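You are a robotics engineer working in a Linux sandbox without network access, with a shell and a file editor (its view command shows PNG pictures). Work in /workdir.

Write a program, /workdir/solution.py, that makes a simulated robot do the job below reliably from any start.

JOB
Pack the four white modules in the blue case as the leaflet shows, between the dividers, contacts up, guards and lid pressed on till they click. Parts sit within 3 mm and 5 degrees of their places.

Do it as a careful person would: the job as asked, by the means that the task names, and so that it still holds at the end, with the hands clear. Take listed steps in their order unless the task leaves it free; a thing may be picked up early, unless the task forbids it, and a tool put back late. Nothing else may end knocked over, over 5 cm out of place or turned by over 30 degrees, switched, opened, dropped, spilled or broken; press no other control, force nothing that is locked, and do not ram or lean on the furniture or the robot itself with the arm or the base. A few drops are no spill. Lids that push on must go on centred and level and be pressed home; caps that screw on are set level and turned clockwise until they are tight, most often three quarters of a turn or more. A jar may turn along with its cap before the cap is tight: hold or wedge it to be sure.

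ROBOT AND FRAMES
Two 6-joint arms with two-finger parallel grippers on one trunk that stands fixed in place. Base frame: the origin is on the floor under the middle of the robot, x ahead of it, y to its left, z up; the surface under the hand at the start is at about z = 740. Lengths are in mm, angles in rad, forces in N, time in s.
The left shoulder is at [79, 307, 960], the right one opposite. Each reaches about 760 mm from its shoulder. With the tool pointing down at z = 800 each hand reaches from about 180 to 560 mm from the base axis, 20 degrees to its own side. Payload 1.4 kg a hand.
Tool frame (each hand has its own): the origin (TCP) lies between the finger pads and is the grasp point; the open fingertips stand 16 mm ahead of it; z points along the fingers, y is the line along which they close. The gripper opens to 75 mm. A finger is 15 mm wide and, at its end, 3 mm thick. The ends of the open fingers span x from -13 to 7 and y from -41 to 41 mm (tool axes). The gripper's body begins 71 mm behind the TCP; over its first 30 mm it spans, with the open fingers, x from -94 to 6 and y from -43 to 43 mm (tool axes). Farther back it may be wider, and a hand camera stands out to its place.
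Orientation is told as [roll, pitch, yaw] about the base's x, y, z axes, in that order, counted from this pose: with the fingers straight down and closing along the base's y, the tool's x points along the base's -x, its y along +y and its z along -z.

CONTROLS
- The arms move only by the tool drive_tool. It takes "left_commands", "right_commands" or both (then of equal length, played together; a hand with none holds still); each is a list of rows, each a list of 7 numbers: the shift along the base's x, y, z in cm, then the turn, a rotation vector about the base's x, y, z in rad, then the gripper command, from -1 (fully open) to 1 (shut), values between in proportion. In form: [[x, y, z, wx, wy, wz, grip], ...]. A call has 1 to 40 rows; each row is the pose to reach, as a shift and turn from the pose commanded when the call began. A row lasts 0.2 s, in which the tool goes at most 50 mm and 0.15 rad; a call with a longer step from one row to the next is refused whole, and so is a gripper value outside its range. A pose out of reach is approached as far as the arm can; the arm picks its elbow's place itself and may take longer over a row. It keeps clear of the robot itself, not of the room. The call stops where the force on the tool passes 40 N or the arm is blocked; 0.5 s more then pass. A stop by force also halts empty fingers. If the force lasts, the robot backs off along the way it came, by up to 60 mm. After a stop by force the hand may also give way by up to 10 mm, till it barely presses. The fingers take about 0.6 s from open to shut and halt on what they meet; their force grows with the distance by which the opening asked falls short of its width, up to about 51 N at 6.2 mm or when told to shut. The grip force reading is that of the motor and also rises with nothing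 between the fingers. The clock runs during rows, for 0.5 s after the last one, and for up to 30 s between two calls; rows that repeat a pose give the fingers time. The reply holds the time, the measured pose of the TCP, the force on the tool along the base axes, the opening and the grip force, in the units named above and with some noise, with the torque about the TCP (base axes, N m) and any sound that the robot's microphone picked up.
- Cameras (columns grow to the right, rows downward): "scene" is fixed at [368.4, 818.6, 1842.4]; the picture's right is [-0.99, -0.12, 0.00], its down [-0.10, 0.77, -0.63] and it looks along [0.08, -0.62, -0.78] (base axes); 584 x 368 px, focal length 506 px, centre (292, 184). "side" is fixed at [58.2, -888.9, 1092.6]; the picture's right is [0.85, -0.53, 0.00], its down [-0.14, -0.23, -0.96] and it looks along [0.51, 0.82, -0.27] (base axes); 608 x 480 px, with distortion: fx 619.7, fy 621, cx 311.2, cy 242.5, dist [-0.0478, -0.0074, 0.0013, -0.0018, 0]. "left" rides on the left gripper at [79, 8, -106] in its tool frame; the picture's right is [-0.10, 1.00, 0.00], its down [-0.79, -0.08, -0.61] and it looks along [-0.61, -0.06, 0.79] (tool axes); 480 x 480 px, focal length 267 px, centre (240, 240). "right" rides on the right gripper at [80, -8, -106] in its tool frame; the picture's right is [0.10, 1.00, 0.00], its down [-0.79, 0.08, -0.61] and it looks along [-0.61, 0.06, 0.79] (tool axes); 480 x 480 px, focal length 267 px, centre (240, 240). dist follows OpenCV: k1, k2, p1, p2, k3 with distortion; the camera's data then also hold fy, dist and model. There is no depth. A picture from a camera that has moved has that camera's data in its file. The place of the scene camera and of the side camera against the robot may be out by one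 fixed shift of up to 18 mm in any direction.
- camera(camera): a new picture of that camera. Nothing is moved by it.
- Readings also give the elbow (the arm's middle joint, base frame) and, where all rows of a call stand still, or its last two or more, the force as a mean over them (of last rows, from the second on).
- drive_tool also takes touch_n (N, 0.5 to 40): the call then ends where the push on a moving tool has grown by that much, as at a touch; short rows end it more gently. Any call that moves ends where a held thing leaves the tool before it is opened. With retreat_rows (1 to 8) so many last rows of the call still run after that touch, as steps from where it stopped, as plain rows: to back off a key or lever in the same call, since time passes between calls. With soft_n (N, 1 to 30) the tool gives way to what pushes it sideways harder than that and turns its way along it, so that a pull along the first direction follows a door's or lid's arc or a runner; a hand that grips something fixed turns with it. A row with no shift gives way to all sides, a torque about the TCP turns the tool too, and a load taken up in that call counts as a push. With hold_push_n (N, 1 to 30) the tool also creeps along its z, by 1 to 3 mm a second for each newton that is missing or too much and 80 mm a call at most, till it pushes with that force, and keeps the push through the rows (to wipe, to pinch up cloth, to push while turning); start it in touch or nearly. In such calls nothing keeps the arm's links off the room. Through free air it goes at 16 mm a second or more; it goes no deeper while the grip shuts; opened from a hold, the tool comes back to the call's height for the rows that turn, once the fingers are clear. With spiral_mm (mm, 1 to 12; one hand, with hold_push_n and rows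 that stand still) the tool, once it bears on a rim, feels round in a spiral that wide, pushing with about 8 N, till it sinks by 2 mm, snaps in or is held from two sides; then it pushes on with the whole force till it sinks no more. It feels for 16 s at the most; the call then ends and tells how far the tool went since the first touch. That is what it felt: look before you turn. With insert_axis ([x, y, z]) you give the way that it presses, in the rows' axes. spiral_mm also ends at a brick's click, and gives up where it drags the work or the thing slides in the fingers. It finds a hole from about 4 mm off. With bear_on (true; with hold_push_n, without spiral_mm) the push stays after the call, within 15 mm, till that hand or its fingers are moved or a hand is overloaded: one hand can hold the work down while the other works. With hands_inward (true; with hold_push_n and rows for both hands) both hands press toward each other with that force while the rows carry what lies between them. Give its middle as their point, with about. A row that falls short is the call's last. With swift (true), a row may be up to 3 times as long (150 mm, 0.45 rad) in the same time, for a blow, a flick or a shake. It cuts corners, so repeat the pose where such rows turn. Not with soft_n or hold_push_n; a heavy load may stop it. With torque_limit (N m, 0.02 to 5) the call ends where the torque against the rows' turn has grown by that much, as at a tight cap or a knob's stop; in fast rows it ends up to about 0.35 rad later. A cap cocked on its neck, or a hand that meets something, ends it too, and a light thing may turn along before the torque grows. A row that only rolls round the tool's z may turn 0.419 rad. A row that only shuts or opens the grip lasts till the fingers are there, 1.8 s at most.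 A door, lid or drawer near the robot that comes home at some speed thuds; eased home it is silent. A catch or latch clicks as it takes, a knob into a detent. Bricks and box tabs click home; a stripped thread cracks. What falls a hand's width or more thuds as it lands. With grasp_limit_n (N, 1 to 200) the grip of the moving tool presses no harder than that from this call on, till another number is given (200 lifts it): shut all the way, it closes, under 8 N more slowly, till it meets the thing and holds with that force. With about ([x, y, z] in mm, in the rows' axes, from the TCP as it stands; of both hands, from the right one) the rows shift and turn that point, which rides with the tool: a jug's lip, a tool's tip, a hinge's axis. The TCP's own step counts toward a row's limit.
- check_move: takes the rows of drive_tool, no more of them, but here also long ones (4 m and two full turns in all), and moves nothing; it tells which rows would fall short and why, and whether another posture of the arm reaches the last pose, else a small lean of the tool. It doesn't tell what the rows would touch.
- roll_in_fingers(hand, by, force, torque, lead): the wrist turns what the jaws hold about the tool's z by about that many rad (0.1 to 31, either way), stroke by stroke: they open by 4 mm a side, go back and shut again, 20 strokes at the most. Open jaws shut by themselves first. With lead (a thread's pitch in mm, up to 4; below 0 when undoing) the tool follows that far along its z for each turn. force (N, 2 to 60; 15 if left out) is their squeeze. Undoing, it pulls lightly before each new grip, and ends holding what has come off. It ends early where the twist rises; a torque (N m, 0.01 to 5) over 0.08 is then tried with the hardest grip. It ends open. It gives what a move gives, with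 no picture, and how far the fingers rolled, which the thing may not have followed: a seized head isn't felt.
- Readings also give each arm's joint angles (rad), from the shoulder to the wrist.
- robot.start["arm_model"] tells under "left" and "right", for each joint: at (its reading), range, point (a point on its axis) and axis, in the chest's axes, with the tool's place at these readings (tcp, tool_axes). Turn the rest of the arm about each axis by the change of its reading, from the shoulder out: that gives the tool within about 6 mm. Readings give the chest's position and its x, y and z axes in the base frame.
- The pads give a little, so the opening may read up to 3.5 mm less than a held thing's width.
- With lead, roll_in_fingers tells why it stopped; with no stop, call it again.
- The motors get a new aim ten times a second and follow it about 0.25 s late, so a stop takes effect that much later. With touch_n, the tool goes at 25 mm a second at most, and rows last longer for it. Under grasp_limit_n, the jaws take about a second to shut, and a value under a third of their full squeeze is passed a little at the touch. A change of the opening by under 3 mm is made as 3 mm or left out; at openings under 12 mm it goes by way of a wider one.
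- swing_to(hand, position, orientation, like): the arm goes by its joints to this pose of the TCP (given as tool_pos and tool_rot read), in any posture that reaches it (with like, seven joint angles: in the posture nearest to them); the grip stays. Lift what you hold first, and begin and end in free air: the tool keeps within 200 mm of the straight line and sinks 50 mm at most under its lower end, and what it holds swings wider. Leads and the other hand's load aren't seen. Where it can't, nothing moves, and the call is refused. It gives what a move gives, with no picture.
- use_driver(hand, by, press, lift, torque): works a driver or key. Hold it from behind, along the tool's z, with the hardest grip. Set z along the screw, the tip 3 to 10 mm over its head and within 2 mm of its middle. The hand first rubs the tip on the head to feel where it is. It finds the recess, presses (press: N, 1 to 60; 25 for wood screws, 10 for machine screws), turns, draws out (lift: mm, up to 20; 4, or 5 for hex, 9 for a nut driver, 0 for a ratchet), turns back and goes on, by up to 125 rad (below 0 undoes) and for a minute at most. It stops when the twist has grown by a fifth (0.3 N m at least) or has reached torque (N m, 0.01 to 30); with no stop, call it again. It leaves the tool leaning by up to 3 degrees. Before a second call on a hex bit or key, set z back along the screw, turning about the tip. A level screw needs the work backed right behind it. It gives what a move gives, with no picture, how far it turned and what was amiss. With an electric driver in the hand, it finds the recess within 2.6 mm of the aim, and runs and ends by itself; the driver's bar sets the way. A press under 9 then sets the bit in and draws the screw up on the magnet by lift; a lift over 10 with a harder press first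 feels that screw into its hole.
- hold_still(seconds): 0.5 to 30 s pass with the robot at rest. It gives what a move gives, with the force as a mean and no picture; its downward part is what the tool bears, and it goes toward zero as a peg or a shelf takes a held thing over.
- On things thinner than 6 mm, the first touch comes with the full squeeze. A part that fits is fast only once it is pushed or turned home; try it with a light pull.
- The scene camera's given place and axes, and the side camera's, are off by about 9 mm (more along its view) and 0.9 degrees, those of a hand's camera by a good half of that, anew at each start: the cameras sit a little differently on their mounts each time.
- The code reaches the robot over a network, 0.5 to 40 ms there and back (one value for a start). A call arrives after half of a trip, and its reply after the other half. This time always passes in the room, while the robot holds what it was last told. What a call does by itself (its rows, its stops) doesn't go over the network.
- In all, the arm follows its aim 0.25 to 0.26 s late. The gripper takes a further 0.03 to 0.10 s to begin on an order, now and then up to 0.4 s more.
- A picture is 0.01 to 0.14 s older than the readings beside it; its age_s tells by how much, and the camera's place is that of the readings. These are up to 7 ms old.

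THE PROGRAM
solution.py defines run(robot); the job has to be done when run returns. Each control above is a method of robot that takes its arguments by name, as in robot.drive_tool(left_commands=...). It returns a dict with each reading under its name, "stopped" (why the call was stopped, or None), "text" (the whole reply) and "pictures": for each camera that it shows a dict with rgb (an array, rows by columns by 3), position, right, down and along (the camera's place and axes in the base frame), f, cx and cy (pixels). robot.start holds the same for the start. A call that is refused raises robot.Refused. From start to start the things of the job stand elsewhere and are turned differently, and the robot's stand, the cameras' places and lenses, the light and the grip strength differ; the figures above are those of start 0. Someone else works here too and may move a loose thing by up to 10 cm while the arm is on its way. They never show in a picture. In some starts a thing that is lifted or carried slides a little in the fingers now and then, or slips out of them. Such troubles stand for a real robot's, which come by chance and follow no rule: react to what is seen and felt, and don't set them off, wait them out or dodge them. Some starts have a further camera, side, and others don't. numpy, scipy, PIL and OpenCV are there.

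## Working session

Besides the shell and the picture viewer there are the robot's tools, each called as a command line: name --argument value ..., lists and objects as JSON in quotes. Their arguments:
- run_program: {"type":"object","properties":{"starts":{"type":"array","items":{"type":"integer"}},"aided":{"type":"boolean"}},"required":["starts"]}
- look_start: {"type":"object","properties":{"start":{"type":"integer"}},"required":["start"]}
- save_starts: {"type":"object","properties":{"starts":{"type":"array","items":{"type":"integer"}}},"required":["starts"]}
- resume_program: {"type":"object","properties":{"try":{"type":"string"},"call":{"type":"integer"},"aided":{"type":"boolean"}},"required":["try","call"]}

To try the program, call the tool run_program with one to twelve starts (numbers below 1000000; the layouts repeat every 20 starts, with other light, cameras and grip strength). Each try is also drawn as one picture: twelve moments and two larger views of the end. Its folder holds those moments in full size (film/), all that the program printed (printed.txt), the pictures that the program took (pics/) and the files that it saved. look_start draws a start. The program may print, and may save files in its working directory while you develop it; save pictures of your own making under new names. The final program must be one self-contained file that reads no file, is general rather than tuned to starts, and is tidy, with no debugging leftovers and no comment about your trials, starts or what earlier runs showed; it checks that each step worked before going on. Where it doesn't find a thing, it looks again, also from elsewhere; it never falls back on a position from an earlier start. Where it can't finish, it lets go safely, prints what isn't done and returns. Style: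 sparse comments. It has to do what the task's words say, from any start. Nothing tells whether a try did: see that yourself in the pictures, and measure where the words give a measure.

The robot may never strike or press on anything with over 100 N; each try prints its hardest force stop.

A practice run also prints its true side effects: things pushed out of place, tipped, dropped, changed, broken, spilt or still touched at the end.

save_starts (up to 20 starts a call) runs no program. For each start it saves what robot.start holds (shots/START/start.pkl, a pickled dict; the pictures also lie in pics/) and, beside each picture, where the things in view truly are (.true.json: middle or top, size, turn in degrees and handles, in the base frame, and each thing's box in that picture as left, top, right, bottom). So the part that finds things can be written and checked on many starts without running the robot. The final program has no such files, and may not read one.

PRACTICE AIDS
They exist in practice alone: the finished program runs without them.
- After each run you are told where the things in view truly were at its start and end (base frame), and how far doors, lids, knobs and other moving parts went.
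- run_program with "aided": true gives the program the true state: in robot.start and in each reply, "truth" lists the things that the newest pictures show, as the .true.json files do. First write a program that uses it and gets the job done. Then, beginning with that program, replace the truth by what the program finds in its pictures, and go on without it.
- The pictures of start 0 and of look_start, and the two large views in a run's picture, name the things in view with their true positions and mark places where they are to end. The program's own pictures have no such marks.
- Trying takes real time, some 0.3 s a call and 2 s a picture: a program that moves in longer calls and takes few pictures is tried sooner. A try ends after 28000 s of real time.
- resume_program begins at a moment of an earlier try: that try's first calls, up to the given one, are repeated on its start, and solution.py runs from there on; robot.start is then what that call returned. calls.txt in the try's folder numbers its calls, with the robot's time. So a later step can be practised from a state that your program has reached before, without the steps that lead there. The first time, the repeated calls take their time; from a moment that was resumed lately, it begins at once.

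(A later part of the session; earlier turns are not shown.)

```bash
cd /workdir && cat src/g_world.py src/h_plans.py
```

```text
Hint = collections.namedtuple('Hint', 'pose information pull')


class World:
    """The things of the job and what the hand cameras tell about them."""

    def __init__(self, robot):
        self.robot, self.filter = robot, Filter()
        self.hands = self.left, self.right = [Hand(robot, side, self.filter) for side in ('left', 'right')]
        self.left.other, self.right.other = self.right, self.left
        shapes = [CASE, LID, RACK, CROSS, LONG, LONG] + [MODULE] * 4 + [GUARD] * 4
        self.things = [Thing(self.filter, shape) for shape in shapes]
        self.case, self.lid, self.rack = self.things[:3]
        self.front, self.ends, self.surveyed = None, [0, 0], False
        for divider, (_, local) in zip(self.things[3:6], RACK_SLOTS):
            divider.put(self.rack, local, np.array([2, 0.3, 0.3, 0.02, 0.003, 0.005]))

    def known(self, but=()):
        return [thing for thing in self.things if thing.root.known and thing not in but]

    def family(self, root):
        return [thing for thing in self.things if thing.root is root]

    def remoteness(self, place):
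        return min(norm(place - hand.linkage.base[:2]) for hand in self.hands)

    def lose(self, thing):
        thing.put(None, flat_pose(*thing.pose[:2, 3], yaw_of(thing.pose)), LYING)
        thing.known = False

    def snap(self, hand):
        for each in self.hands:
            each.age()
        view = View(self.robot.camera(camera=hand.side)['pictures'][hand.side], hand.camera.pose)
        view.hand = hand
        return view

    def scene(self, view, but=()):
        """Shapes in the camera's frame."""
        view.camera = view.hand.camera.pose
        items = [(hand_shape(round(hand.width)), hand.pose) for hand in self.hands]
        items += [(thing.shape, thing.pose) for thing in self.known(but)]
        return [(shape, inv(view.camera) @ t) for shape, t in items]

    def fit(self, view, things, widen):
        guesses, slopes, floors = zip(*(self.filter.relate(view.hand.camera, thing) for thing in things))
        doubt, slopes = 2 * self.filter.doubt, np.vstack(slopes)
        for thing in things:
            doubt[thing.slots, thing.slots] += (thing.stray * (widen if thing.root is thing else 1)) ** 2
        items = [(thing.shape, guess) for thing, guess in zip(things, guesses)]
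        return fit_together(view, items, slopes @ doubt @ slopes.T + block_diag(*floors), self.scene(view, things))

    def measure(self, view, roots, least=0.6):
        """Fits these things and all that they hold. For each: True if it is there, False if not, None if hidden."""
        things, best = [thing for root in roots for thing in self.family(root)], -1
        for widen in (1, 4):
            trial = self.fit(view, things, widen)
            if share(trial) > best:
                fits, best, stretch = dict(zip(things, trial)), share(trial), widen
            groups = {root: [fits[thing] for thing in self.family(root)] for root in roots}
            if all(share(group) > 0.75 or sum(fit.expected for fit in group) < 20 for group in groups.values()):
                break
        verdicts, camera = {}, view.hand.camera
        moved = [thing for thing, fit in fits.items() if self.filter.surprise(camera, thing, fit) > 22]
        for thing, fit in fits.items():
            group, body = groups[thing.root], fits[thing.root]
            support = max(share(group), share([body]) * (body.expected >= 40))
            # The long edges of a thing that was pushed lengthwise still fit.
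            needed = max(least, 0.7) if thing.root in moved and thing.root.parent is None else least
            if thing.root is not thing:
                group, support = [fit], min(support, share([fit]))
            verdicts[thing] = bool(support >= needed) if sum(each.expected for each in group) >= 20 else None
            thing.fit = fit
        good = [thing for thing, fit in fits.items() if verdicts[thing] and share([fit]) > 0.5]
        for root in {thing.root for thing in good if thing in moved}:
            root.loosen(2 * stretch * root.stray)
        for thing in sorted(good, key=lambda thing: -fits[thing].hits):
            if self.filter.surprise(camera, thing, fits[thing]) < 40:
                self.filter.update(camera, thing, fits[thing])
                thing.sightings += 1
        return verdicts

    def find_fingers(self, hand, views):
        fit = TipFit(views, inv(hand.camera.local), hand.width)
        if fit.found:
            self.filter.update(hand.camera, hand, fit)
        return fit.found

    def find_front(self, view):
        """The bench's near edge, where its green ends."""
        grid = np.stack(np.meshgrid(np.arange(120, 450, 3.0), np.arange(-200, 200, 10.0), TABLE), -1)[:, :, 0]
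        pixels = view.project(apply(inv(view.hand.camera.pose), grid))
        seen = view.inside(pixels)
        green = ((view.likeness(view.sample(pixels), GREEN) > 0.4) & seen).sum(0) > 0.4 * seen.sum(0)
        edges = np.flatnonzero(green[1:] & ~green[:-1] & (seen.sum(0)[:-1] > 12))
        if len(edges):
            self.front = grid[0, edges[0] + 1, 0]

    def find_ends(self, view):
        """How far the bench's green is seen to reach to either side."""
        grid = np.stack(np.meshgrid(np.arange(250, 560, 5.0), np.arange(-800, 800, 5.0), TABLE), -1)[:, :, 0]
        pixels = view.project(apply(inv(view.camera), grid))
        green = (view.likeness(view.sample(pixels), GREEN) > 0.4) & view.inside(pixels)
        _, labels, stats, _ = cv2.connectedComponentsWithStats(green.astype(np.uint8))
        if green.sum() > 500:
            rows = grid[(labels == 1 + stats[1:, 4].argmax()).sum(1) > 20, 0, 1]
            self.ends = [rows.min(initial=self.ends[0]), rows.max(initial=self.ends[1])]

    def shows_contacts(self, view, thing, z):
        """Whether a module's face at this height is darker in the middle than at its ends; None if in doubt."""
        t = inv(view.camera) @ thing.pose @ thing.shape.stance
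        points = apply(t, [(x, y, z) for y in range(-9, 10, 3) for x in range(-38, 39)])
        pixels = view.project(points)
        if (abs(t[:3, 2] @ points[38]) < 0.25 * norm(points[38]) or not view.inside(pixels).all()
                or (trace(self.scene(view), view.rays(pixels))[0] < points[:, 2] - 2).any()):
            return None
        blue = view.sample(pixels.reshape(7, -1, 2))[..., 2].mean(0)
        middle, ends = blue[15:-15].mean(), (blue[:9].mean(), blue[-9:].mean())
        note('contacts', z, middle / min(ends), middle / max(ends), abs(t[:3, 2] @ points[38]) / norm(points[38]))
        return True if middle < 0.94 * min(ends) else False if middle > 0.975 * max(ends) else None

    def check_contacts(self, view, thing):
        """Turns the model of a module over if its contacts are on the opposite face."""
        top, bottom = (self.shows_contacts(view, thing, z) for z in (MODULE.height, 0))
        if share([thing.fit]) > 0.75 and (top is False or bottom):
            note('FLIP')
            thing.shape = {MODULE: ON_TOP, ON_TOP: MODULE}.get(thing.shape, thing.shape)
            thing.put(None, thing.pose @ HALF_TURN, SHIFTED)

    def guesses(self, view, thing):
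        """Likely shapes and poses of a missing thing. A module that has gone astray may have fallen over."""
        known = self.scene(view)
        if thing.shape.name != MODULE.name or not self.surveyed:
            whole = Shape(thing.shape.name, [(apply(inv(thing.pose) @ part.pose, corners), colour)
                                             for part in self.family(thing) for corners, colour in part.shape.solids])
            return ((thing.shape, t) for t in Finder(view, whole, known).guesses())
        doubt, rated = np.diag([6, 6, 4, 0.015, 0.015, 0.06]) ** 2, []
        for shape in MODULE, ON_SIDE, ON_END:
            for t in Finder(view, shape, known).guesses():
                fit, = fit_together(view, [(shape, inv(view.camera) @ t)], doubt, known)
                note('stance', [MODULE, ON_SIDE, ON_END].index(shape), t[:2, 3], fit.hits, fit.expected)
                rated.append((fit.hits / (fit.expected + 10), shape, t))
        return [(shape, t) for rating, shape, t in sorted(rated, key=lambda item: -item[0]) if rating > 0.78]

    def study(self, view, shapes=(CASE, RACK, LID, GUARD, MODULE)):
        """Checks the things that lie on the bench, and looks for those whose place is not known."""
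        names = [shape.name for shape in shapes]
        loose = [thing for thing in self.things if thing.shape.name in names and thing.parent is None]
        if any(thing.known for thing in loose):
            verdicts = self.measure(view, [thing for thing in loose if thing.known])
            for thing in loose:
                thing.known = thing.known and (verdicts[thing] is not False or thing is self.rack)
        for name in names:
            missing = [thing for thing in loose if thing.shape.name == name and not thing.known]
            for shape, t in self.guesses(view, missing[0]) if missing else ():
                thing = min(missing, key=lambda thing: norm(thing.pose[:3, 3] - t[:3, 3]))
                thing.shape = shape
                if self.adopt(view, thing, t):
                    missing.remove(thing)
                if not missing:
                    break
        for thing in loose:
            if thing.known and (thing.shape in NEXT or thing.shape is MODULE and thing.plan):
                self.check_contacts(view, thing)

    def adopt(self, view, thing, t):
        """Takes a thing to lie at this pose if its edges bear that out."""
        camera, before = view.hand.camera, thing.local
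        if thing is not self.rack and abs(wrap(yaw_of(t) - yaw_of(before))) > np.pi / 2:
            t = t @ HALF_TURN
        thing.put(None, t, LYING)
        self.filter.update(camera, thing, Hint(inv(camera.pose) @ t, np.diag([0.04, 0.04, 0, 0, 0, 400]), np.zeros(6)))
        thing.sightings = 0
        if not self.measure(view, [thing], least=0.77)[thing]:
            thing.local, thing.known = before, False
        return thing.known
HALF_TURN = flat_pose(0, 0, np.pi, 0)
HALVES = np.eye(4), HALF_TURN
TIP = np.array([0, 0, FINGERTIP])
Plan = collections.namedtuple('Plan', 'hand thing grasp grip width opening goal aside', defaults=[True])
# Leans and tilts of the fingers in degrees, the most upright first.
LEANING = [(lean, 0) for lean in (0, 8, -8, 16, -16, 24, -24, 32)]
TILTING = sorted(itertools.product((0, 8, -8, 16, -16), range(-22, 23, 2)), key=lambda s: s[0] ** 2 + 3 * s[1] ** 2)
ANYHOW = [(lean, tilt) for tilt in (0, 4, -4, 8, -8, 12, -12) for lean, _ in LEANING]
# The shift keeps the fingers between the long dividers; entries are heights at which a part has to find its way in.
Hold = collections.namedtuple('Hold', 'width depth shift force slants entries')
HOLDS = {LONG: Hold(3.1, 11, 0, 60, TILTING, (43,)), CROSS: Hold(3.1, 11, -3.5, 60, TILTING, (44, 23)),
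         MODULE: Hold(32.4, 14, 0, 30, LEANING, (45,)), GUARD: Hold(38.4, 9.5, 0, 28, LEANING, (11.5,)),
         LID: Hold(15.4, 19, 0, 60, LEANING[:5], (34, 11)), CASE: Hold(3.0, 8, 0, 40, (), ()),
         ON_SIDE: Hold(64, 19, 0, 40, (), (0,)), **dict.fromkeys((ON_END, ON_TOP), Hold(32.4, 28, 0, 40, (), (0,)))}


def grip_pose(tip, yaw, lean, tilt=0.0):
    """Tool pose with the fingertips' lowest corner at the height of tip, leaning about the closing line."""
    axes = turn((0, 0, yaw)) @ turn((tilt, 0, 0)) @ turn((0, -lean, 0)) @ DOWN
    return pose(np.add(tip, (0, 0, 5 * abs(np.sin(lean)))), axes) @ pose(-TIP)


def clearance(points, tools, things):
    """Least distance of points that ride with the tool from these things."""
    cloud = np.vstack([apply(tool, points) for tool in tools])
    return min([thing.shape.distance(apply(inv(thing.pose), cloud)).min() for thing in things] + [99.0])


def approach(hand, tool, straight, bend=0.0):
    """Tool poses over this one, if the arm can come straight down that far with some room in its joints."""
    ends = [hand.solve(above(tool, height), 0.04) for height in (0, straight)]
    if any(q is None or q[2] < bend for q in ends):
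        return None
    return [hand.tool(q) for q in hand.upward(ends[0], 60)[::2]]


def spent(hand, thing, grasp):
    """Whether much the same grasp has failed twice."""
    return sum(who is hand and np.allclose(grasp[:3, :3], axes, atol=0.1) for who, axes in thing.failures) > 1


def plan_carry(world, things, goals, slants):
    """The most upright grip by which one of these things can be taken to one of the goals."""
    shape = things[0].shape
    hold, hands = HOLDS[shape], [hand for hand in world.hands if not hand.held]
    for play, least, bend in ((24, 7, STRETCHED), (16, 5, 0.7), (12, 3, 0), (10, 0, 0)):
        fingers = hand_shape(round(hold.width + play)).points
        for (lean, tilt), yaw, thing, hand in itertools.product(np.radians(slants), (0, np.pi), things, hands):
            # Tilted fingers wedge a plate in its slot, the more the deeper they hold it.
            depth = hold.depth - (thing.parent is world.rack) * min(22 * abs(tilt), 3.2)
            tip = (hold.shift * np.cos(yaw), 0, shape.height - depth)
            grasp, grip = grip_pose(tip, yaw, lean, tilt), grip_pose(tip, yaw, lean)
            tools, others = approach(hand, thing.pose @ grasp, 14, bend), world.known([thing])
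            if tools is None or spent(hand, thing, grasp) or clearance(fingers, tools, others) < least:
                continue
            for goal in goals:
                inside = thing.shape.distance(goal[:3, 3] - world.case.pose[:3, 3]) < 70
                tools = approach(hand, goal @ grip, max(hold.entries) + 14, max(bend, 0.7))
                if tools and clearance(fingers, tools, [t for t in others if not inside or t.parent is None
                                                        and t is not world.case]) > least:
                    return Plan(hand, thing, grasp, grip, hold.width, hold.width + play, goal, aside=not inside)
    return None


def footprint(thing):
    x, y = thing.shape.half[:2]
    corners = np.array([(x, y, 0), (-x, y, 0), (-x, -y, 0), (x, -y, 0), (x, y, 0)])
    return apply(thing.pose, np.vstack([np.linspace(a, b, int(norm(b - a) / 12) + 2)
                                        for a, b in itertools.pairwise(corners)]))[:, :2]


def passing(shape, places, points):
    """Least distance of points from a shape's footprint at each place (x, y, yaw)."""
    offset = (points @ (1, 1j) - (places[..., :2] @ (1, 1j))[..., None]) * np.exp(-1j * places[..., 2:])
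    return np.maximum(np.abs(offset.real) - shape.half[0], np.abs(offset.imag) - shape.half[1]).min(-1)


def plan_slide(world, thing, goals, grips, width):
    """A way along the bench to one of the goals (x, y, yaw, cost), a grip for it, and what has to make room."""
    shape, start = thing.shape, np.r_[thing.pose[:2, 3], yaw_of(thing.pose)]
    goals = np.array(goals, float)
    goals[:, 2] = start[2] + wrap(goals[:, 2] - start[2], np.pi)
    swerves = np.array(list(itertools.product((0, -45, 45, -80), (0, -45, 45, -110, 110), (0, -0.5, 0.5))))
    routes, costs = [], []
    for goal, swerve in itertools.product(goals, swerves):
        via = (start + goal[:3]) / 2 + swerve * (1, 1, goal[2] - start[2])
        routes.append(np.vstack([np.linspace(start, via, 8), np.linspace(via, goal[:3], 8)[1:]]))
        costs.append(goal[3] + 0.002 * norm(swerve[:2]) + 0.05 * abs(swerve[2]))
    routes, costs = np.array(routes), np.array(costs)
    depth = np.abs(np.cos(routes[..., 2])) * shape.half[0] + np.abs(np.sin(routes[..., 2])) * shape.half[1]
    far = routes[..., 0] + depth
    costs[(far.max(1) > far[:, 0] + 5) | ((routes[..., 0] - depth).min(1) < world.front - 20)] = np.inf
    others, blocks = [other for other in world.known([thing]) if other.parent in (None, world.rack)], []
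    for other in others:
        distance, small = passing(shape, routes, footprint(other)), other.shape in (GUARD, MODULE)
        blocks.append((distance.min(1) < min(18, distance[0, 0] - 3)) | (distance[:, -1] < (45 if small else 12)))
        costs[blocks[-1]] += 1 + max(0, world.remoteness(other.pose[:2, 3]) - 470) / 25 if small else np.inf
    # Only the three best ways to each goal are worth a look.
    best = (np.argsort(costs.reshape(len(goals), -1))[:, :3] + len(swerves) * np.arange(len(goals))[:, None]).ravel()
    fingers = hand_shape(width + 24).points
    holds = [(grip, hand) for grip in grips if clearance(fingers, [thing.pose @ grip], world.family(thing)[1:]) > 0.5
             for hand in world.hands[::-1] if not hand.held and not spent(hand, thing, grip)]
    for bend in (0.8, 0.65, 0):
        within = [(grip, hand) for grip, hand in holds if approach(hand, thing.pose @ grip, 14, bend)]
        for k in sorted(best[np.isfinite(costs[best])], key=costs.__getitem__):
            blockers = [other for other, block in zip(others, blocks) if block[k]]
            for grip, hand in within:
                tools = [flat_pose(*place) @ grip for place in routes[k]]
                if all(approach(hand, tool, 14, bend) for tool in (tools[-1], *tools[2:-1:3])):
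                    tools += approach(hand, thing.pose @ grip, 14)
                    if clearance(fingers, tools, [other for other in others if other not in blockers]) > 8:
                        return Plan(hand, thing, grip, grip, width, width + 24, routes[k]), blockers
    return None, []


def free_spots(world, thing, route=None, count=8):
    """Poses on the bench with room round them, the best few before each arm."""
    found = []
    for side in (1, -1):
        spots = np.array(list(itertools.product(np.arange(world.front + 50, 500, 20), side * np.arange(150, 700, 20))))
        places = np.c_[spots, np.arctan2(spots[:, 1] - 300 * side, spots[:, 0] - 60)]
        room = np.min([passing(thing.shape, places, footprint(other)) for other in world.known([thing])], axis=0)
        room[(spots[:, 1] < world.ends[0] + 75) | (spots[:, 1] > world.ends[1] - 75)] = 0
        if route is not None:
            room = np.minimum(room, [passing(CASE, route, spot[None]).min() - thing.shape.half[0] for spot in spots])
        cost = np.maximum(65 - room, 0) + 0.02 * norm(spots - (360, 260 * side), axis=1)
        found += [(cost[k], flat_pose(*places[k])) for k in np.argsort(cost)[:count] if room[k] > 25]
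    return [spot @ half for _, spot in sorted(found, key=lambda item: item[0]) for half in HALVES]


def has_room(world, hand, tool, thing, points):
    """Whether a leaning hand can come down to this pose, clear of the robot's body and of other things."""
    tools = apply(tool, points)[:, 0].min() > 165 and approach(hand, tool, 20, STRETCHED)
    return tools and clearance(points, tools, world.known([thing])) > 12


def plan_turn(world, thing):
    """A quarter turn of a fallen module, or else a move to a handier spot: plan, new shape and change of frame."""
    shape, hold, fingers = thing.shape, HOLDS[thing.shape], hand_shape(75).points
    hand, turns = world.left if thing.pose[1, 3] > 0 else world.right, []
    spots = [spot for spot in free_spots(world, thing, count=50) if spot[1, 3] * thing.pose[1, 3] > 0]
    spots = [spot @ flat_pose(0, 0, yaw, 0) for yaw in np.radians((90, 45, 135, 0)) for spot in spots]
    for lean, half, yaw in itertools.product(np.radians((40, 48, 32, 56)), HALVES, (0, np.pi)):
        change = NEXT[shape].stance @ half @ inv(shape.stance)
        way = change[2, 0]
        grasp = grip_pose((way * (shape.half[0] - 26), 0, shape.height - hold.depth), yaw, -way * lean * np.cos(yaw))
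        if spent(hand, thing, grasp) or min(apply(t, fingers)[:, 2].min() for t in (grasp, change @ grasp)) < 11:
            continue
        laden = np.vstack([fingers, apply(inv(grasp), shape.points)])
        goal = next((spot for spot in spots if has_room(world, hand, spot @ change @ grasp, thing, laden)), None)
        if goal is not None:
            if has_room(world, hand, thing.pose @ grasp, thing, fingers):
                return Plan(hand, thing, grasp, grasp, hold.width, 75, goal), NEXT[shape], change
            turns.append(grasp)
    counts = [sum(bool(has_room(world, hand, spot @ grasp, thing, fingers)) for grasp in turns) for spot in spots[::3]]
    handy = [spot for spot, count in zip(spots[::3], counts) if count > max(counts) / 2]
    return plan_carry(world, [thing], handy, ANYHOW), shape, np.eye(4)


def plan_watch(hand, target, balls):
    """Joint angles from which this hand's camera sees the target from the side, clear of the other arm."""
    heading = np.arctan2(*(target - hand.linkage.base)[1::-1])
    options = itertools.product(
        (270, 310, 350, 400), np.arange(-1.0, 1.01, 0.2), (0.45, 0.6, 0.75), (0, 0.5, -0.5, 1, -1))
    for distance, bearing, height, roll in sorted(
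            options, key=lambda o: o[0] / 60 + abs(o[1]) + 2 * abs(o[2] - 0.6) + 0.4 * abs(o[3])):
        way = turn((0, 0, heading + bearing)) @ turn((0, height, 0))[:, 0]
        axes = turn(way * roll) @ tool_pose(0, heading + bearing, 1.3 - height)[:3, :3]
        q = hand.solve(pose(target - distance * way, axes) @ pose(-hand.camera.local[:3, 3]), 0.1)
        if q is None or hand.lowest(q) < SAFE:
            continue
        own = hand.balls(q)
        if gap(own[15:], np.r_[hand.linkage.base[:2], 990, 70][None]) < 10:
            continue
        if gap(own, balls) < hand.berth + 5 or (own[:, 0] - own[:, 3])[np.abs(own[:, 1]) < 230].min(initial=999) < 110:
            continue
        if hand.other.clear_of(hand.route(q)):
            return q
    return None
```

```bash
cd /workdir && sed -n 1,260p src/i_job.py
```

```text
LOOKOUTS = [((270, 170, 970), 0, 0.05), ((350, 170, 1030), 0, 0.4), ((340, 500, 1030), 0.2, 0.4),
            ((260, 500, 970), 0.15, 0.05)]
SHIFTS = (0, 0, 0), (40, 50, -30), (20, -50, 20), (70, 0, -60)
PLATES, CLICKING = (LONG, CROSS), (GUARD, LID)
# Offsets along and across a part, tried in turn where it does not find its opening.
PROBES = np.array([(0, 0), (0, 0), (0, 1), (0, -1), (1, 0), (-1, 0),
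                   (0, 2), (0, -2), (1, 1), (-1, -1), (1, -1), (-1, 1)])


class Handling(World):
    """Finding, taking and moving things on the bench."""

    def look_out(self, hand, lookout, shift):
        position, yaw, lean = lookout
        side = np.sign(hand.linkage.base[1])
        hand.go(tool_pose(np.add(position, shift) * (1, side, 1), side * yaw, lean))
        view = self.snap(hand)
        self.find_ends(view)
        return view

    def calibrate(self):
        for hand in self.hands:
            hand.anchor()
        for hand in self.hands:
            views = [View(self.robot.start['pictures'][hand.side], np.eye(4))]
            for shift in SHIFTS:
                views += [self.look_out(hand, lookout, shift) for lookout in LOOKOUTS[::-1]]
                if self.find_fingers(hand, views[-5:]):
                    break
            else:
                raise Mishap(f'the {hand.side} camera does not show its fingers')

    def missing(self):
        return [thing for thing in self.things if thing.parent is None and not (thing.known and thing.sightings > 1)]

    def survey(self):
        """Looks round, from other places each time, till everything has been seen twice."""
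        def detour(option):
            hand, ((x, y, _), _, lean) = option
            middle = (x + 50 + 300 * lean, y * np.sign(hand.linkage.base[1]))
            return min(norm(thing.pose[:2, 3] - middle) for thing in self.missing()) + 300 * bool(hand.held)

        for shift in SHIFTS:
            options = list(itertools.product(self.hands, LOOKOUTS))
            while options and self.missing():
                hand, lookout = options.pop(options.index(min(options, key=detour)))
                view = self.look_out(hand, lookout, shift)
                self.study(view)
                if lookout is LOOKOUTS[0] and self.front is None:
                    self.find_front(view)
        if self.missing():
            raise Lost(f'a {self.missing()[0].shape.name} cannot be found')
        self.surveyed = True

    def look(self, hands, roots):
        """Verdicts on these things and what they hold. On things on the bench, the last hand has the last word."""
        verdicts = {}
        for view in [self.snap(hand) for hand in hands][::-1]:
            for thing, verdict in self.measure(view, roots).items():
                if verdicts.get(thing) is None or verdict and thing.parent:
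                    verdicts[thing] = verdict
        return verdicts

    def landmarks(self, thing):
        others = [other for other in self.known([thing.root]) if other.parent is None]
        return [thing.root, *sorted(others, key=lambda other: norm(other.pose[:3, 3] - thing.pose[:3, 3]))[:2]]

    def hover(self, hand, thing, grasp, height):
        """Goes over a grasp and checks that the thing is still there."""
        hand.make_room([hand.reach(thing.pose @ grasp)])
        hand.go(thing.pose @ grasp, height)
        if not self.look([hand], self.landmarks(thing))[thing.root]:
            thing.root.known = False
            thing.failures.append((hand, grasp[:3, :3]))
            hand.rise(70)
            self.study(self.snap(hand), [thing.root.shape])
            raise Mishap(f'the {thing.shape.name} is not where it was')

    def pick(self, plan):
        hand, thing, hold = plan.hand, plan.thing, HOLDS[plan.thing.shape]
        hand.grip = grip_for(plan.opening)
        for height in (35, 14):
            self.hover(hand, thing, plan.grasp, hold.depth + height)
        aim, source, rest = thing.pose @ plan.grasp, thing.parent, thing.local
        hand.go(hand.on_arc(aim, 3))
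        hand.align(aim, TIP, 0.8)
        hand.sink(apply(aim, TIP)[2], TIP)
        if source is self.rack:
            hand.pinch(apply(aim, TIP)[2])
        else:
            hand.relax()
            hand.close(hold.force)
        note('pick error', untwist(inv(aim) @ hand.pose), hand.q[2])
        offset = untwist(inv(hand.pose) @ thing.pose @ plan.grip) * (1, 0, 1, 0, 1, 0)
        thing.put(hand, twist(offset) @ inv(plan.grip), SLID)
        hand.held, hand.clicks, thing.plan = thing, 0, plan
        if source is self.rack and not hand.draw_out(hold.force) or not hand.holds():
            note('width', hand.width)
            thing.failures.append((hand, plan.grasp[:3, :3]))
            self.release(hand, source, rest, SEATED if source else 2 * SHIFTED)
            raise Mishap(f'the {thing.shape.name} did not come with the fingers')

    def release(self, hand, parent, local, spread):
        thing, hand.held = hand.held, None
        thing.put(parent, local, spread)
        hand.relax()
        hand.open_to(thing.plan.width + 16)
        hand.rise(HOLDS[thing.shape].depth + 25)

    def release_on_bench(self, hand):
        t = hand.held.pose
        self.release(hand, None, flat_pose(*t[:2, 3], yaw_of(t)), 2 * SHIFTED)

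    def put_down(self, hand, goal):
        thing = hand.held
        hand.go(goal @ inv(thing.local), 20)
        self.look([hand], self.landmarks(thing))
        hand.go(goal @ inv(thing.local), 4)
        hand.sink(TABLE - 3, thing.local[:3, 3], force=2)
        self.release_on_bench(hand)
        self.look([hand], self.landmarks(thing))

    def set_aside(self, thing, route=None):
        plan = plan_carry(self, [thing], free_spots(self, thing, route), ANYHOW)
        if plan is None:
            raise Mishap(f'there is no way to set a {thing.shape.name} aside')
        note('ASIDE', thing, plan.hand.side, thing.pose[:2, 3], plan.goal[:2, 3], turn_vector(plan.grasp[:3, :3] @ DOWN))
        self.pick(plan)
        self.put_down(plan.hand, plan.goal)

    def stand_up(self):
        """Gives fallen modules one quarter turn after another till their contacts are up."""
        for _ in range(10):
            fallen = [thing for thing in self.known() if thing.shape in NEXT]
            for hand in self.hands:
                hand.safe = SAFE + 30 * bool(fallen)
            if not fallen:
                return
            thing = fallen[0]
            plan, shape, change = plan_turn(self, thing)
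            if plan is None:
                break
            note('TURN', [*NEXT, MODULE].index(thing.shape), [*NEXT, MODULE].index(shape), plan.hand.side, thing.pose[:2, 3], plan.goal[:2, 3], plan.grasp[:3, 2])
            thing.failures.append((plan.hand, plan.grasp[:3, :3]))
            self.pick(plan)
            thing.shape = shape
            thing.put(plan.hand, thing.local @ inv(change), SLID)
            self.put_down(plan.hand, plan.goal)
            thing.sightings, thing.failures = 0, []
            self.survey()
        raise Lost('a fallen module cannot be stood up')

    def drag(self, plan):
        hand, route = plan.hand, plan.goal
        start = inv(flat_pose(*route[0])) @ hand.pose
        path = [hand.solve(flat_pose(*place) @ start) for place in route[1:]]
        path = [q for q in path if q is not None]
        hand.make_room(path)
        hand.follow(path, free=False)

    def fetch_case(self, slack=0):
        """Slides the case to where both arms reach it, its long side toward the robot."""
        case, nearest = self.case, max(self.front + 66, 345)
        goals = [(x, y, np.pi / 2 + yaw,
                  max(x - nearest, 20 * (nearest - x)) / 100 + (y * (x - 300) / 3500) ** 2 + abs(yaw))
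                 for x in nearest + np.array([-16, -8, 0, 20]) if x > self.front + 60
                 for y in (-45, -25, -5, 15, 35) for yaw in (0, -0.15, 0.15)]
        tips = [((x, y, 39), 0) for x in (0, 35, -35, 70, -70) for y in (51.9, -51.9)]
        tips += [((x, y, 39), np.pi / 2) for y in (0, 33, -33) for x in (101.7, -101.7)]
        width, modules = 3, [thing for thing in self.family(case) if thing.shape is MODULE]
        if len(modules) == 4:
            # No room is left for a finger inside the walls.
            width, tips = 33, [((*module.local[:2, 3], 57), 0) for module in modules]
        grips = [grip_pose(tip, yaw - half, lean)
                 for lean in (0, 0.2, -0.2, 0.4) for tip, yaw in tips for half in (0, np.pi)]
        for _ in range(12):
            x, y = case.pose[:2, 3]
            if (max(nearest - 26, self.front + 50) - slack < x < nearest + 35 + slack and abs(y + 5) < 55 + slack
                    and abs(wrap(yaw_of(case.pose) - np.pi / 2, np.pi)) < 0.25 + slack / 100):
                return
            plan, blockers = plan_slide(self, case, goals, grips, width)
            if plan is None:
                return
            note('SLIDE', plan.hand.side, plan.goal[[0, 7, -1]], blockers)
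            if blockers:
                self.set_aside(blockers[0], plan.goal)
                continue
            self.pick(plan)
            self.drag(plan)
            self.release_on_bench(plan.hand)
            plan.hand.rise(50)
            self.study(self.snap(plan.hand), [CASE])
            self.survey()
        raise Mishap('the case cannot be brought within reach')

    def fetch_lid(self):
        """Draws the lid closer by its handle."""
        lid, far = self.lid, np.sign(self.lid.pose[0, 1])
        way = lid.pose[:2, 1] * far
        places = [lid.pose[:2, 3] - pull * way + (0, y) for pull in np.arange(30, 260, 15) for y in (0, -25, 25)]
        goals = [(*place, yaw_of(lid.pose), abs(self.remoteness(place) - 440) / 50) for place in places]
        grips = [grip_pose((0, far * (22 + 18 * np.tan(lean)), 46), far * np.pi / 2, lean)
                 for lean in (0.3, 0.45, 0.6, 0.7, 0.8, 0.9, 1.0)]
        plan, _ = plan_slide(self, lid, goals, grips, 12)
        if plan is None:
            raise Mishap('there is no way to bring the lid within reach')
        hand = plan.hand
        note('RAKE', plan.goal[[0, 7, -1]], turn_vector(plan.grasp[:3, :3] @ DOWN))
        hand.grip = grip_for(plan.opening)
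        self.hover(hand, lid, plan.grasp, 40)
        aim = lid.pose @ plan.grasp
        hand.go(aim, 4)
        hand.sink(apply(aim, TIP)[2], TIP)
        self.drag(plan)
        hand.go(pose(np.r_[12 * way, 6]) @ hand.pose, free=False)
        hand.rise(60)
        lid.put(None, pose(np.r_[12 * way, 0]) @ flat_pose(*plan.goal[-1]), 3 * SHIFTED)
        self.study(self.snap(hand), [LID])
        self.survey()


class Fitting:
    """A held part and its seat; lead is an allowance along the part for what it will drift."""

    def __init__(self, hand, parent, local):
        self.hand, self.thing, self.parent, self.local, self.lead = hand, hand.held, parent, local, 0.0

    @property
    def seat(self):
        return self.parent.pose @ self.local

    @property
    def foot(self):
        return self.thing.local[:3, 3]

    def aim(self, height, x=0.0, y=0.0):
        return self.seat @ pose((self.lead + x, y, height)) @ inv(self.thing.local)

    def error(self):
        return untwist(inv(self.seat) @ self.thing.pose)

    def height(self):
        return apply(inv(self.seat) @ self.thing.pose, self.thing.shape.box[::2])[:, 2].max()

    def clicked(self):
        return self.thing.shape in CLICKING and self.hand.clicks > 0


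class Job(Handling):
    """The packing itself."""

    def __init__(self, robot):
        super().__init__(robot)
        self.packed = []

    def post_watcher(self, hand, tools):
        """Brings the other hand's camera to where it sees the case beside the working hand."""
        watcher, target = hand.other, apply(self.case.pose, (0, 0, 55))
        balls = np.vstack([hand.balls(q) for q in [hand.q, *map(hand.solve, tools)] if q is not None])
        x, y, z = apply(inv(watcher.camera.pose), target)
```

```bash
cd /workdir && sed -n 260,500p src/i_job.py; cat dev/rec.py
```

```text
        x, y, z = apply(inv(watcher.camera.pose), target)
        if gap(watcher.balls(watcher.q), balls) >= hand.berth and abs(y / z + 0.38) < 0.12 and abs(x / z) < 0.25:
            return
        for _ in range(2):
            q = plan_watch(watcher, target, balls)
            note('watch', q)
            if q is not None:
                return watcher.travel(q)
            watcher.follow(watcher.route(watcher.home))

    def inspect(self, hand, jolt=0.2):
        """Both cameras measure the held thing against the case."""
        thing = hand.held
        thing.loosen(jolt * SLID)
        self.case.loosen(0.5 * jolt * SHIFTED)
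        verdicts = self.look([hand, hand.other], [self.case, thing])
        if not verdicts[self.case]:
            self.case.known = False
            raise Mishap('the case is not where it was')
        if not verdicts[thing] or not hand.holds():
            raise Mishap(f'the {thing.shape.name} is not seen in the fingers')

    def enter(self, fitting, entry, free):
        """Lines the part up just over an opening and lowers it in."""
        hand, thing = fitting.hand, fitting.thing

        def aim():
            x, y = 0.85 * PROBES[thing.misses % len(PROBES)]
            if thing.shape is LID and free:
                guards = [guard for guard in self.family(self.case) if guard.shape is GUARD]
                sides = np.vstack([apply(inv(fitting.seat) @ guard.pose, GUARD.box) for guard in guards])[:, 1]
                y += (sides.min() + sides.max()) / 2
            return fitting.aim(entry, x, y)

        for _ in range(6):
            hand.go(hand.on_arc(aim(), 6), free=free)
            hand.align(aim(), fitting.foot, 1.0, clear=3)
            for _ in range(3):
                self.inspect(hand)
                before = thing.pose
                note('near', fitting.error() * MILLI)
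                hand.align(aim(), fitting.foot, 0.5, clear=2)
                if norm(thing.pose[:2, 3] - before[:2, 3]) < 1.5:
                    break
            hand.sink(fitting.seat[2, 3] + entry + 2.5, fitting.foot)
            hand.align(aim(), fitting.foot, 0.5, clear=0)
            note('aligned', fitting.error() * MILLI, untwist(inv(fitting.seat) @ aim() @ thing.local)[:2])
            hand.sink(fitting.seat[2, 3] + entry - 6, fitting.foot, force=3 + min(thing.misses, 3))
            self.inspect(hand, 1)
            note('in', fitting.height() < entry - 2, fitting.error() * MILLI)
            thing.misses += 1
            if fitting.height() < entry - 2:
                thing.misses = 0
                return
        raise Mishap(f'the {thing.shape.name} does not go in')

    def press(self, fitting):
        """Pushes harder and harder till the part is home."""
        hand, shape = fitting.hand, fitting.thing.shape
        for force in (5, 10, 15, 20, 24, 28) if shape in CLICKING else (5, 10, 15):
            if force > 20:
                hand.close(max(HOLDS[shape].force, 40))
            hand.push(force, apply(fitting.thing.local, (0, 0, shape.height)))
            note('push', force, fitting.error() * MILLI)
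            if hand.clicks if shape in CLICKING else fitting.height() < 1:
                return True
        hand.relax()
        self.inspect(hand, 2)
        note('pressed', fitting.error() * MILLI)
        return shape not in CLICKING and fitting.error()[2] < 9

    def insert(self, fitting):
        hand, shape = fitting.hand, fitting.thing.shape
        entries = HOLDS[shape].entries
        hand.go(fitting.aim(entries[0]), 22)
        self.post_watcher(hand, [fitting.aim(0)])
        self.inspect(hand, 1)
        note('hover', fitting.error() * MILLI)
        if shape is GUARD:
            # Nothing guides a guard along its module, and it drifts on the shoulder's arc.
            fitting.lead = apply(inv(fitting.seat) @ hand.on_arc(fitting.aim(0), 3), fitting.foot)[0]
        for _ in range(3):
            for entry in entries:
                self.enter(fitting, entry, free=entry == entries[0])
            lead, fitting.lead = fitting.lead, 0
            hand.feed(fitting.aim(0), 0, fitting.foot, [(0, 0, -force) for force in (0, 3, 6, 10)])
            note('down', lead, fitting.error() * MILLI)
            offset = fitting.error()[0] * (shape is GUARD)
            if fitting.clicked() or abs(offset) < 1.9 and self.press(fitting):
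                return
            fitting.lead = lead - 0.6 * offset
            hand.relax()
            hand.rise(entries[0] + 5)
        raise Mishap(f'the {shape.name} does not go home')

    def find_seated(self, fitting):
        """Looks for a part that has left the fingers: in its seat, or caught at an opening over it."""
        hand, thing = fitting.hand, fitting.thing
        heights = (0,) if fitting.clicked() else (0, *HOLDS[thing.shape].entries)

        def support(height):
            thing.put(fitting.parent, above(fitting.local, height), SEATED)
            self.case.loosen(SHIFTED)
            fits = []
            for view in views:
                self.measure(view, [self.case])
                fits.append(thing.fit)
            note('seated', share(fits), fitting.error() * MILLI)
            return share(fits)

        for _ in range(3):
            views = [self.snap(each) for each in (hand, hand.other)][::-1]
            if support(0) > 0.8 or support(max(heights, key=support)) > 0.55:
                return
            hand.rise(20)
        self.lose(thing)
        raise Mishap(f'the {thing.shape.name} does not sit in its place')

    def seat(self, fitting):
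        hand, thing = fitting.hand, fitting.thing
        try:
            if not fitting.clicked():
                self.insert(fitting)
        except Mishap:
            # A part that slips out right over its seat may well have dropped into it.
            if hand.holds() or norm(fitting.error()[:2]) > 12:
                raise
            note('SLIPPED', fitting.error() * MILLI)
        note('pushed', hand.clicks, fitting.error() * MILLI)
        self.release(hand, fitting.parent, fitting.local, SEATED)
        if hand.adrift:
            hand.anchor()
        self.find_seated(fitting)
        if not fitting.clicked() and (thing.shape in CLICKING or fitting.error()[2] > 3):
            raise Mishap(f'the {thing.shape.name} is not home')

    def take(self, shape, parent, places):
        """Picks up a part of this shape with a hand that can bring it to its seat."""
        for thing in self.family(self.case)[1:]:
            if thing not in self.packed:
                return self.pick(thing.plan._replace(grasp=thing.plan.grip))
        things = [thing for thing in self.known() if thing.shape is shape and thing.parent in (None, self.rack)]
        if shape is LONG:
            things = [max(things, key=lambda thing: thing.pose[0, 3])]
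        for _ in range(4):
            plan = plan_carry(self, things, [parent.pose @ place for place in places], HOLDS[shape].slants)
            if plan:
                note('PACK', shape.name, plan.hand.side, plan.thing.pose[:3, 3], turn_vector(plan.grasp[:3, :3] @ DOWN))
                return self.pick(plan)
            self.fetch_case(slack=12)
            if shape is LID:
                self.fetch_lid()
            elif shape not in PLATES:
                self.set_aside(things[0])
        raise Mishap(f'no hand can take a {shape.name} to its place')

    def pack(self, shape, parent, place):
        places = [place @ half for half in HALVES]
        self.fetch_case(slack=30)
        if not any(hand.held for hand in self.hands):
            self.take(shape, parent, places)
        hand = self.left if self.left.held else self.right
        thing = hand.held
        ways = [(hand.solve(parent.pose @ local @ inv(thing.local)), local) for local in places]
        ways = [(abs(q[5]), local) for q, local in ways if q is not None]
        if not ways:
            self.fetch_case()
            raise Mishap(f'the {shape.name} cannot be brought to its place')
        self.seat(Fitting(hand, parent, min(ways, key=lambda way: way[0])[1]))
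        self.packed.append(thing)

    def regain(self, failures):
        """Frees the arms after a mishap and finds what has gone astray."""
        for hand in sorted(self.hands[::(-1) ** failures], key=lambda hand: hand.adrift):
            if hand.held and not hand.holds():
                note('DROPPED', hand.held, hand.held.pose[:3, 3])
                self.lose(hand.held)
                hand.held = None
            elif hand.held is self.case:
                self.release_on_bench(hand)
            if hand.held and hand.held.shape in CLICKING and hand.clicks:
                continue
            if hand.adrift:
                if hand.lowest(hand.q) < SAFE:
                    hand.rise(25)
                hand.anchor()
            if hand.held and (hand.held.plan.aside or failures in (3, 6) and hand.held.shape not in PLATES):
                self.let_go(hand)
            elif failures > 1:
                hand.follow(hand.route(hand.home))
        self.survey()
        if not any(hand.held for hand in self.hands):
            self.stand_up()

    def attempt(self, step, *details):
        for failures in range(10):
            try:
                self.regain(failures)
                return step(*details)
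            except Mishap as mishap:
                note('MISHAP', mishap)
                if failures == 9 or isinstance(mishap, Lost):
                    raise

    def let_go(self, hand):
        """Sets down what a hand still holds, and clears it away."""
        if hand.held is self.case or hand.held and hand.clicks:
            self.release_on_bench(hand)
        elif hand.held:
            plan = hand.held.plan
            spots = [plan.goal] * plan.aside + free_spots(self, hand.held)
            spots = [spot for spot in spots if approach(hand, spot @ inv(hand.held.local), 20)]
            if spots:
                self.put_down(hand, spots[0])
            else:
                hand.sink(TABLE, hand.held.local[:3, 3])
                self.release_on_bench(hand)
        hand.travel(hand.home)

    def work(self):
        stages = [(LONG, pose((0, y, 4.5))) for y in (14.4, -14.4)] + [(CROSS, flat_pose(0, 0, np.pi / 2, 4.5))]
        stages += [(MODULE, pose((x, y, 3))) for x in (49.5, -49.5) for y in (33.2, -33.2)]
        stages += [(GUARD, pose((0, 0, 52.7)))] * 4 + [(LID, pose((0, 0, 37)))]
        try:
            self.calibrate()
            self.attempt(self.fetch_case)
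            for shape, place in stages:
                # Each guard goes on the module that was packed four steps before it.
                self.attempt(self.pack, shape, self.packed[-4] if shape is GUARD else self.case, place)
        except Mishap as mishap:
            left = collections.Counter(shape.name for shape, _ in stages[len(self.packed):])
            print(f'Stopped: {mishap}. Not packed:', ', '.join(f'{count} x {name}' for name, count in left.items()))
        else:
            print('The case is packed and its lid has clicked.')
        for hand in sorted(self.hands, key=lambda hand: bool(hand.held)) * 2:
            with contextlib.suppress(Mishap):
                self.let_go(hand)


def run(robot):
    Job(robot).work()
import pickle,time,traceback
MILLI=np.repeat([1,1e3],3);LOG=[];SNAPS=[];NOTES=open('notes.txt','w');FITS=[]
def fmt(a):
    if isinstance(a,np.ndarray): return np.array2string(a,precision=2,suppress_small=True,max_line_width=250).replace('\n','')
    if isinstance(a,float): return '%.2f'%a
    if isinstance(a,(list,tuple)): return '['+' '.join(map(fmt,a))+']'
    if isinstance(a,Thing): return a.shape.name
    return str(a)
def note(*a):
    print(len(LOG),*map(fmt,a),file=NOTES,flush=True)
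class Rec:
    def __init__(s,r): s.r=r;s.Refused=r.Refused;s.start=r.start;s.n=0;s.f=open('log.pkl','wb');pickle.dump(r.start,s.f)
    def __getattr__(s,name):
        def call(**k):
            rep=getattr(s.r,name)(**k);e=dict(rep)
            if 'pictures' in e: e['pictures']={c:{**p,'rgb':cv2.imencode('.png',p['rgb'])[1]} for c,p in e['pictures'].items()}
            LOG.append(name);pickle.dump((name,k,e),s.f);s.f.flush()
            t=rep.get('text','')
            if rep.get('stopped'): note('STOPPED',rep['stopped'])
            for l in t.split('\n'):
                if any(w in l.lower() for w in('sound','heard','click','thud','slip','out of reach')): note('TEXT',l[:200])
            return rep
        return call
_fit=World.fit
def fit(s,view,*a):
    F=_fit(s,view,*a);FITS.append((view.call,view,F));del FITS[:-60];return F
World.fit=fit
_snap=World.snap
def snap(s,h):
    v=_snap(s,h);v.call=len(LOG);T=s.things;ref=lambda p:None if p is None else T.index(p) if p in T else p.side
    if SNAPS: pickle.dump((v.call,h.side,dict(doubt=s.filter.doubt[:s.filter.used,:s.filter.used].astype('f8'),front=s.front,things=[(ref(t.parent),t.local,t.known,t.sightings) for t in T],shapes=[[*NEXT,t.shape].index(t.shape) for t in T],
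        hands=[{**{k:getattr(h,k) for k in('q','errors','slack','width','seen_at')},'cam':h.camera.local,'held':ref(h.held)} for h in s.hands])),SNAPS[0]);SNAPS[0].flush()
    return v
World.snap=snap
_measure=World.measure
def measure(s,view,roots,**k):
    V=_measure(s,view,roots,**k);F=max([f[2] for f in FITS[-2:] if f[1] is view and len(f[2])==len(V)],key=share)
    bad=['%s%d/%d'%(t.shape.name[:2],f.hits,f.expected) for (t,v),f in zip(V.items(),F) if v is False and t.root is t]
    if bad: note('  miss',view.call,view.hand.side[0],*bad,k.get('least',''))
    return V
World.measure=measure
_run=run
def run(robot):
    t=time.time();SNAPS.append(open('states.pkl','wb'))
    try: _run(Rec(robot))
    except Exception: note(traceback.format_exc()[-900:]);print(traceback.format_exc()[-200:])
    note('real',time.time()-t,'cpu',time.process_time())
```

```bash
cd /workdir && cat dev/tip.py | head -3 && python3 dev/build.py rec.py,tip.py && tail -60 solution.py | head -50 && sed -n 1,105p src/b_shapes.py
```

```text
def _run(robot):
    J=Job(robot);J.calibrate();J.attempt(lambda:None)
    rng=np.random.default_rng(int(abs(robot.start['left_tool_pos'][0])*10))
        def call(**k):
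            rep=getattr(s.r,name)(**k);e=dict(rep)
            if 'pictures' in e: e['pictures']={c:{**p,'rgb':cv2.imencode('.png',p['rgb'])[1]} for c,p in e['pictures'].items()}
            LOG.append(name);pickle.dump((name,k,e),s.f);s.f.flush()
            t=rep.get('text','')
            if rep.get('stopped'): note('STOPPED',rep['stopped'])
            for l in t.split('\n'):
                if any(w in l.lower() for w in('sound','heard','click','thud','slip','out of reach')): note('TEXT',l[:200])
            return rep
        return call
_fit=World.fit
def fit(s,view,*a):
    F=_fit(s,view,*a);FITS.append((view.call,view,F));del FITS[:-60];return F
World.fit=fit
_snap=World.snap
def snap(s,h):
    v=_snap(s,h);v.call=len(LOG);T=s.things;ref=lambda p:None if p is None else T.index(p) if p in T else p.side
    if SNAPS: pickle.dump((v.call,h.side,dict(doubt=s.filter.doubt[:s.filter.used,:s.filter.used].astype('f8'),front=s.front,things=[(ref(t.parent),t.local,t.known,t.sightings) for t in T],shapes=[[*NEXT,t.shape].index(t.shape) for t in T],
        hands=[{**{k:getattr(h,k) for k in('q','errors','slack','width','seen_at')},'cam':h.camera.local,'held':ref(h.held)} for h in s.hands])),SNAPS[0]);SNAPS[0].flush()
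    return v
World.snap=snap
_measure=World.measure
def measure(s,view,roots,**k):
    V=_measure(s,view,roots,**k);F=max([f[2] for f in FITS[-2:] if f[1] is view and len(f[2])==len(V)],key=share)
    bad=['%s%d/%d'%(t.shape.name[:2],f.hits,f.expected) for (t,v),f in zip(V.items(),F) if v is False and t.root is t]
    if bad: note('  miss',view.call,view.hand.side[0],*bad,k.get('least',''))
    return V
World.measure=measure
_run=run
def run(robot):
    t=time.time();SNAPS.append(open('states.pkl','wb'))
    try: _run(Rec(robot))
    except Exception: note(traceback.format_exc()[-900:]);print(traceback.format_exc()[-200:])
    note('real',time.time()-t,'cpu',time.process_time())



def _run(robot):
    J=Job(robot);J.calibrate();J.attempt(lambda:None)
    rng=np.random.default_rng(int(abs(robot.start['left_tool_pos'][0])*10))
    mods=sorted([t for t in J.things if t.shape is MODULE],key=lambda t:-t.pose[1,3])
    for k,thing in enumerate(mods[:3]):
        try:
            spots=[s for s in free_spots(J,thing) if k==2 and s[1,3]>0 or s[1,3]<0]
            plan=plan_carry(J,[thing],[thing.pose],ANYHOW)
            if plan is None: print('no plan');continue
            J.pick(plan);hand=plan.hand
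            for _ in range(300):
                spot=spots[rng.integers(len(spots))]@flat_pose(0,0,rng.uniform(-3.2,3.2),0)
                tilt=rng.choice([-1,1])*0.7
GREEN, BLUE, RED, YELLOW, WHITE, GREY, BLACK, BROWN, HAND = range(9)


def box(x, y, z):
    """Corners of a box; a single number stands for a span about zero."""
    spans = [(-s, s) if np.isscalar(s) else s for s in (x, y, z)]
    return np.array(list(itertools.product(*spans)), float)


def both(solids, axis):
    flip = np.where(np.arange(3) == axis, -1, 1)
    return solids + [(corners * flip, colour) for corners, colour in solids]


class Shape:
    """Convex solids of one colour each, with points spread along their edges."""

    def __init__(self, name, solids, spacing=2.5, stance=np.eye(4)):
        faces, points, tangents = [], [], []
        for corners, _ in solids:
            planes = ConvexHull(corners).equations
            planes = planes[np.unique(planes.round(4) + 0.0, axis=0, return_index=True)[1]]
            faces.append(planes)
            on = np.abs(corners @ planes[:, :3].T + planes[:, 3]) < 1e-3
            for i, j in itertools.combinations(range(len(corners)), 2):
                edge = corners[j] - corners[i]
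                length = norm(edge)
                if (on[i] & on[j]).sum() > 1 and length > 2.9:
                    count = max(1, int((length - 1.5) / spacing))
                    places = 0.5 + (np.arange(count) - (count - 1) / 2) * spacing / length
                    points.extend(corners[i] + places[:, None] * edge)
                    tangents.extend([edge / length] * count)
        most = max(map(len, faces))
        self.name, self.solids, self.stance = name, solids, stance
        self.planes = np.array([np.vstack([f] + [f[:1]] * (most - len(f))) for f in faces], np.float32)
        self.colours = np.array([colour for _, colour in solids])
        self.corners = np.vstack([corners for corners, _ in solids])
        depth = np.einsum('spk,nk->nsp', self.planes[..., :3], points) + self.planes[..., 3]
        exposed = (depth.max(2) > -0.1).all(1)
        self.points, self.tangents = np.array(points)[exposed], np.array(tangents)[exposed]
        low, high = self.corners.min(0), self.corners.max(0)
        self.centre, self.half, self.height = (low + high) / 2, (high - low) / 2, high[2]
        self.box = box(*zip(low, high))
        self.radius = norm(self.corners - self.centre, axis=1).max()

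    def tipped(self, vector):
        """The shape turned onto another face; its stance is the pose that this one then has."""
        stance = pose((0, 0, np.abs(turn(vector)[2]) @ self.half), turn(vector)) @ pose(-self.centre)
        return Shape(self.name, [(apply(stance, corners), colour) for corners, colour in self.solids], stance=stance)

    def cast(self, origin, rays):
        """Depth, colour and surface normal where rays from one origin first meet the shape."""
        depth, colour, normal = np.full(len(rays), np.inf), np.zeros(len(rays), int), np.zeros((len(rays), 3))
        near = np.flatnonzero(norm(np.cross(rays, self.centre - origin), axis=1) < self.radius * norm(rays, axis=1))
        if not len(near):
            return depth, colour, normal
        slope = np.einsum('spk,nk->pns', self.planes[..., :3], rays[near].astype(np.float32)) + 1e-9
        t = -(self.planes[..., :3] @ origin + self.planes[..., 3]).T[:, None].astype(np.float32) / slope
        entries = np.where(slope < 0, t, -np.inf)
        enter, leave = entries.max(0), np.where(slope > 0, t, np.inf).min(0)
        enter[(enter >= leave) | (enter < 0)] = np.inf
        solid, rows = enter.argmin(1), np.arange(len(near))
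        depth[near], colour[near] = enter[rows, solid], self.colours[solid]
        normal[near] = self.planes[solid, entries[:, rows, solid].argmax(0), :3]
        return depth, colour, normal

    def distance(self, points):
        """How far points lie outside the shape's box; below zero inside."""
        beyond = np.abs(points - self.centre) - self.half
        return norm(np.maximum(beyond, 0), axis=-1) + np.minimum(beyond.max(-1), 0)


# Each shape stands on z = 0 with its long side along x.
CASE = Shape('case', [(box(106, 53.4, (0, 3)), BLUE)] + both([
    (box(106, (50.4, 53.4), (0, 46.8)), BLUE), (box(110, (52, 57.5), (34.6, 36)), BLUE),
    (box(50, (52, 53.5), (8.6, 25.4)), YELLOW)], 1) + both([
        (box((103, 106), 53.4, (0, 46.8)), BLUE), (box((105, 110), 57.5, (34.6, 36)), BLUE),
        *((box((97.5, 104), y, (0, 46.8)), BLUE) for y in (12.4, (16.4, 51), (-51, -16.4)))], 0))
LONG = Shape('long divider', [(box(2.3, 1.55, (0, 22)), GREY)] + both([(box((2.1, 102), 1.55, (0, 44.6)), GREY)], 0))
CROSS = Shape('cross divider', [(box(49.6, 1.55, (22.2, 44.6)), YELLOW), (box(12.5, 1.55, (0, 22.4)), YELLOW)]
              + both([(box((16.55, 49.6), 1.55, (0, 22.4)), YELLOW)], 0))
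MODULE = Shape('module', [(np.vstack([box(47, 14.85, (0, 63.9)), box(45.65, 16.2, (1.35, 62.55))]), WHITE)] + [
    (box((x - 2.35, x + 2.35), 7.4, (63, 64.1)), BROWN) for x in np.arange(-2, 3) * 10.1])
ON_SIDE, ON_END, ON_TOP = [MODULE.tipped(way) for way in np.radians([(90, 0, 0), (0, 90, 0), (180, 0, 0)])]
NEXT = {ON_SIDE: ON_END, ON_TOP: ON_END, ON_END: MODULE}  # The way back to upright for a fallen module.
GUARD = Shape('guard', [(box(28, 19.2, (11.2, 12.9)), RED)] + both([(box(28, (16.2, 19.2), (0, 11.5)), RED)], 1))
LID = Shape('lid', [(box(109.5, 57, (0, 40.4)), BLUE),
                    (np.vstack([box(34.4, 7.7, (57.6, 64.1)), box(34.4, 4.8, (54.7, 67))]), BLACK)] + both([
                        (box((26, 35.4), 7.4, (39, 56)), BLACK), (box((45.7, 100.5), 23.1, (39, 40.5)), WHITE)], 0))
RACK = Shape('rack', [(box(60, 70, (0, 5.2)), GREY)] + [
    (box(39.3, (y + low, y + low + 5.85), (4, 19.8)), BLACK) for y in (-45, 0, 45) for low in (-7.9, 2.05)])
RACK_SLOTS = [(CROSS, pose((0, -45, 8))), (LONG, pose((0, 0, 8))), (LONG, pose((0, 45, 8)))]
FINGERTIP = 16.0


@functools.cache
def hand_shape(opening):
    """The gripper in its tool frame; each finger section is (z, far edge, inner face, outer face)."""
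    sections = [(FINGERTIP, -6, 0, 2), (-11, -28, 0, 8), (-45, -56, 2, 22), (-71, -94, 4, 30)]
    rings = [box((far, 6.5), (opening / 2 + inner, opening / 2 + outer), (z, z))[::2]
             for z, far, inner, outer in sections]
    finger = [(np.vstack(rings[k:k + 2]), HAND) for k in range(3)]
    body = [(box((-94, 6), max(54, opening / 2 + 30), (-105, -61)), HAND), (box((-88, -12), 32, (-200, -105)), HAND),
            (box((82, 112), 24, (-140, -110)), HAND)]
    return Shape('hand', both(finger, 1) + body, spacing=5)
```

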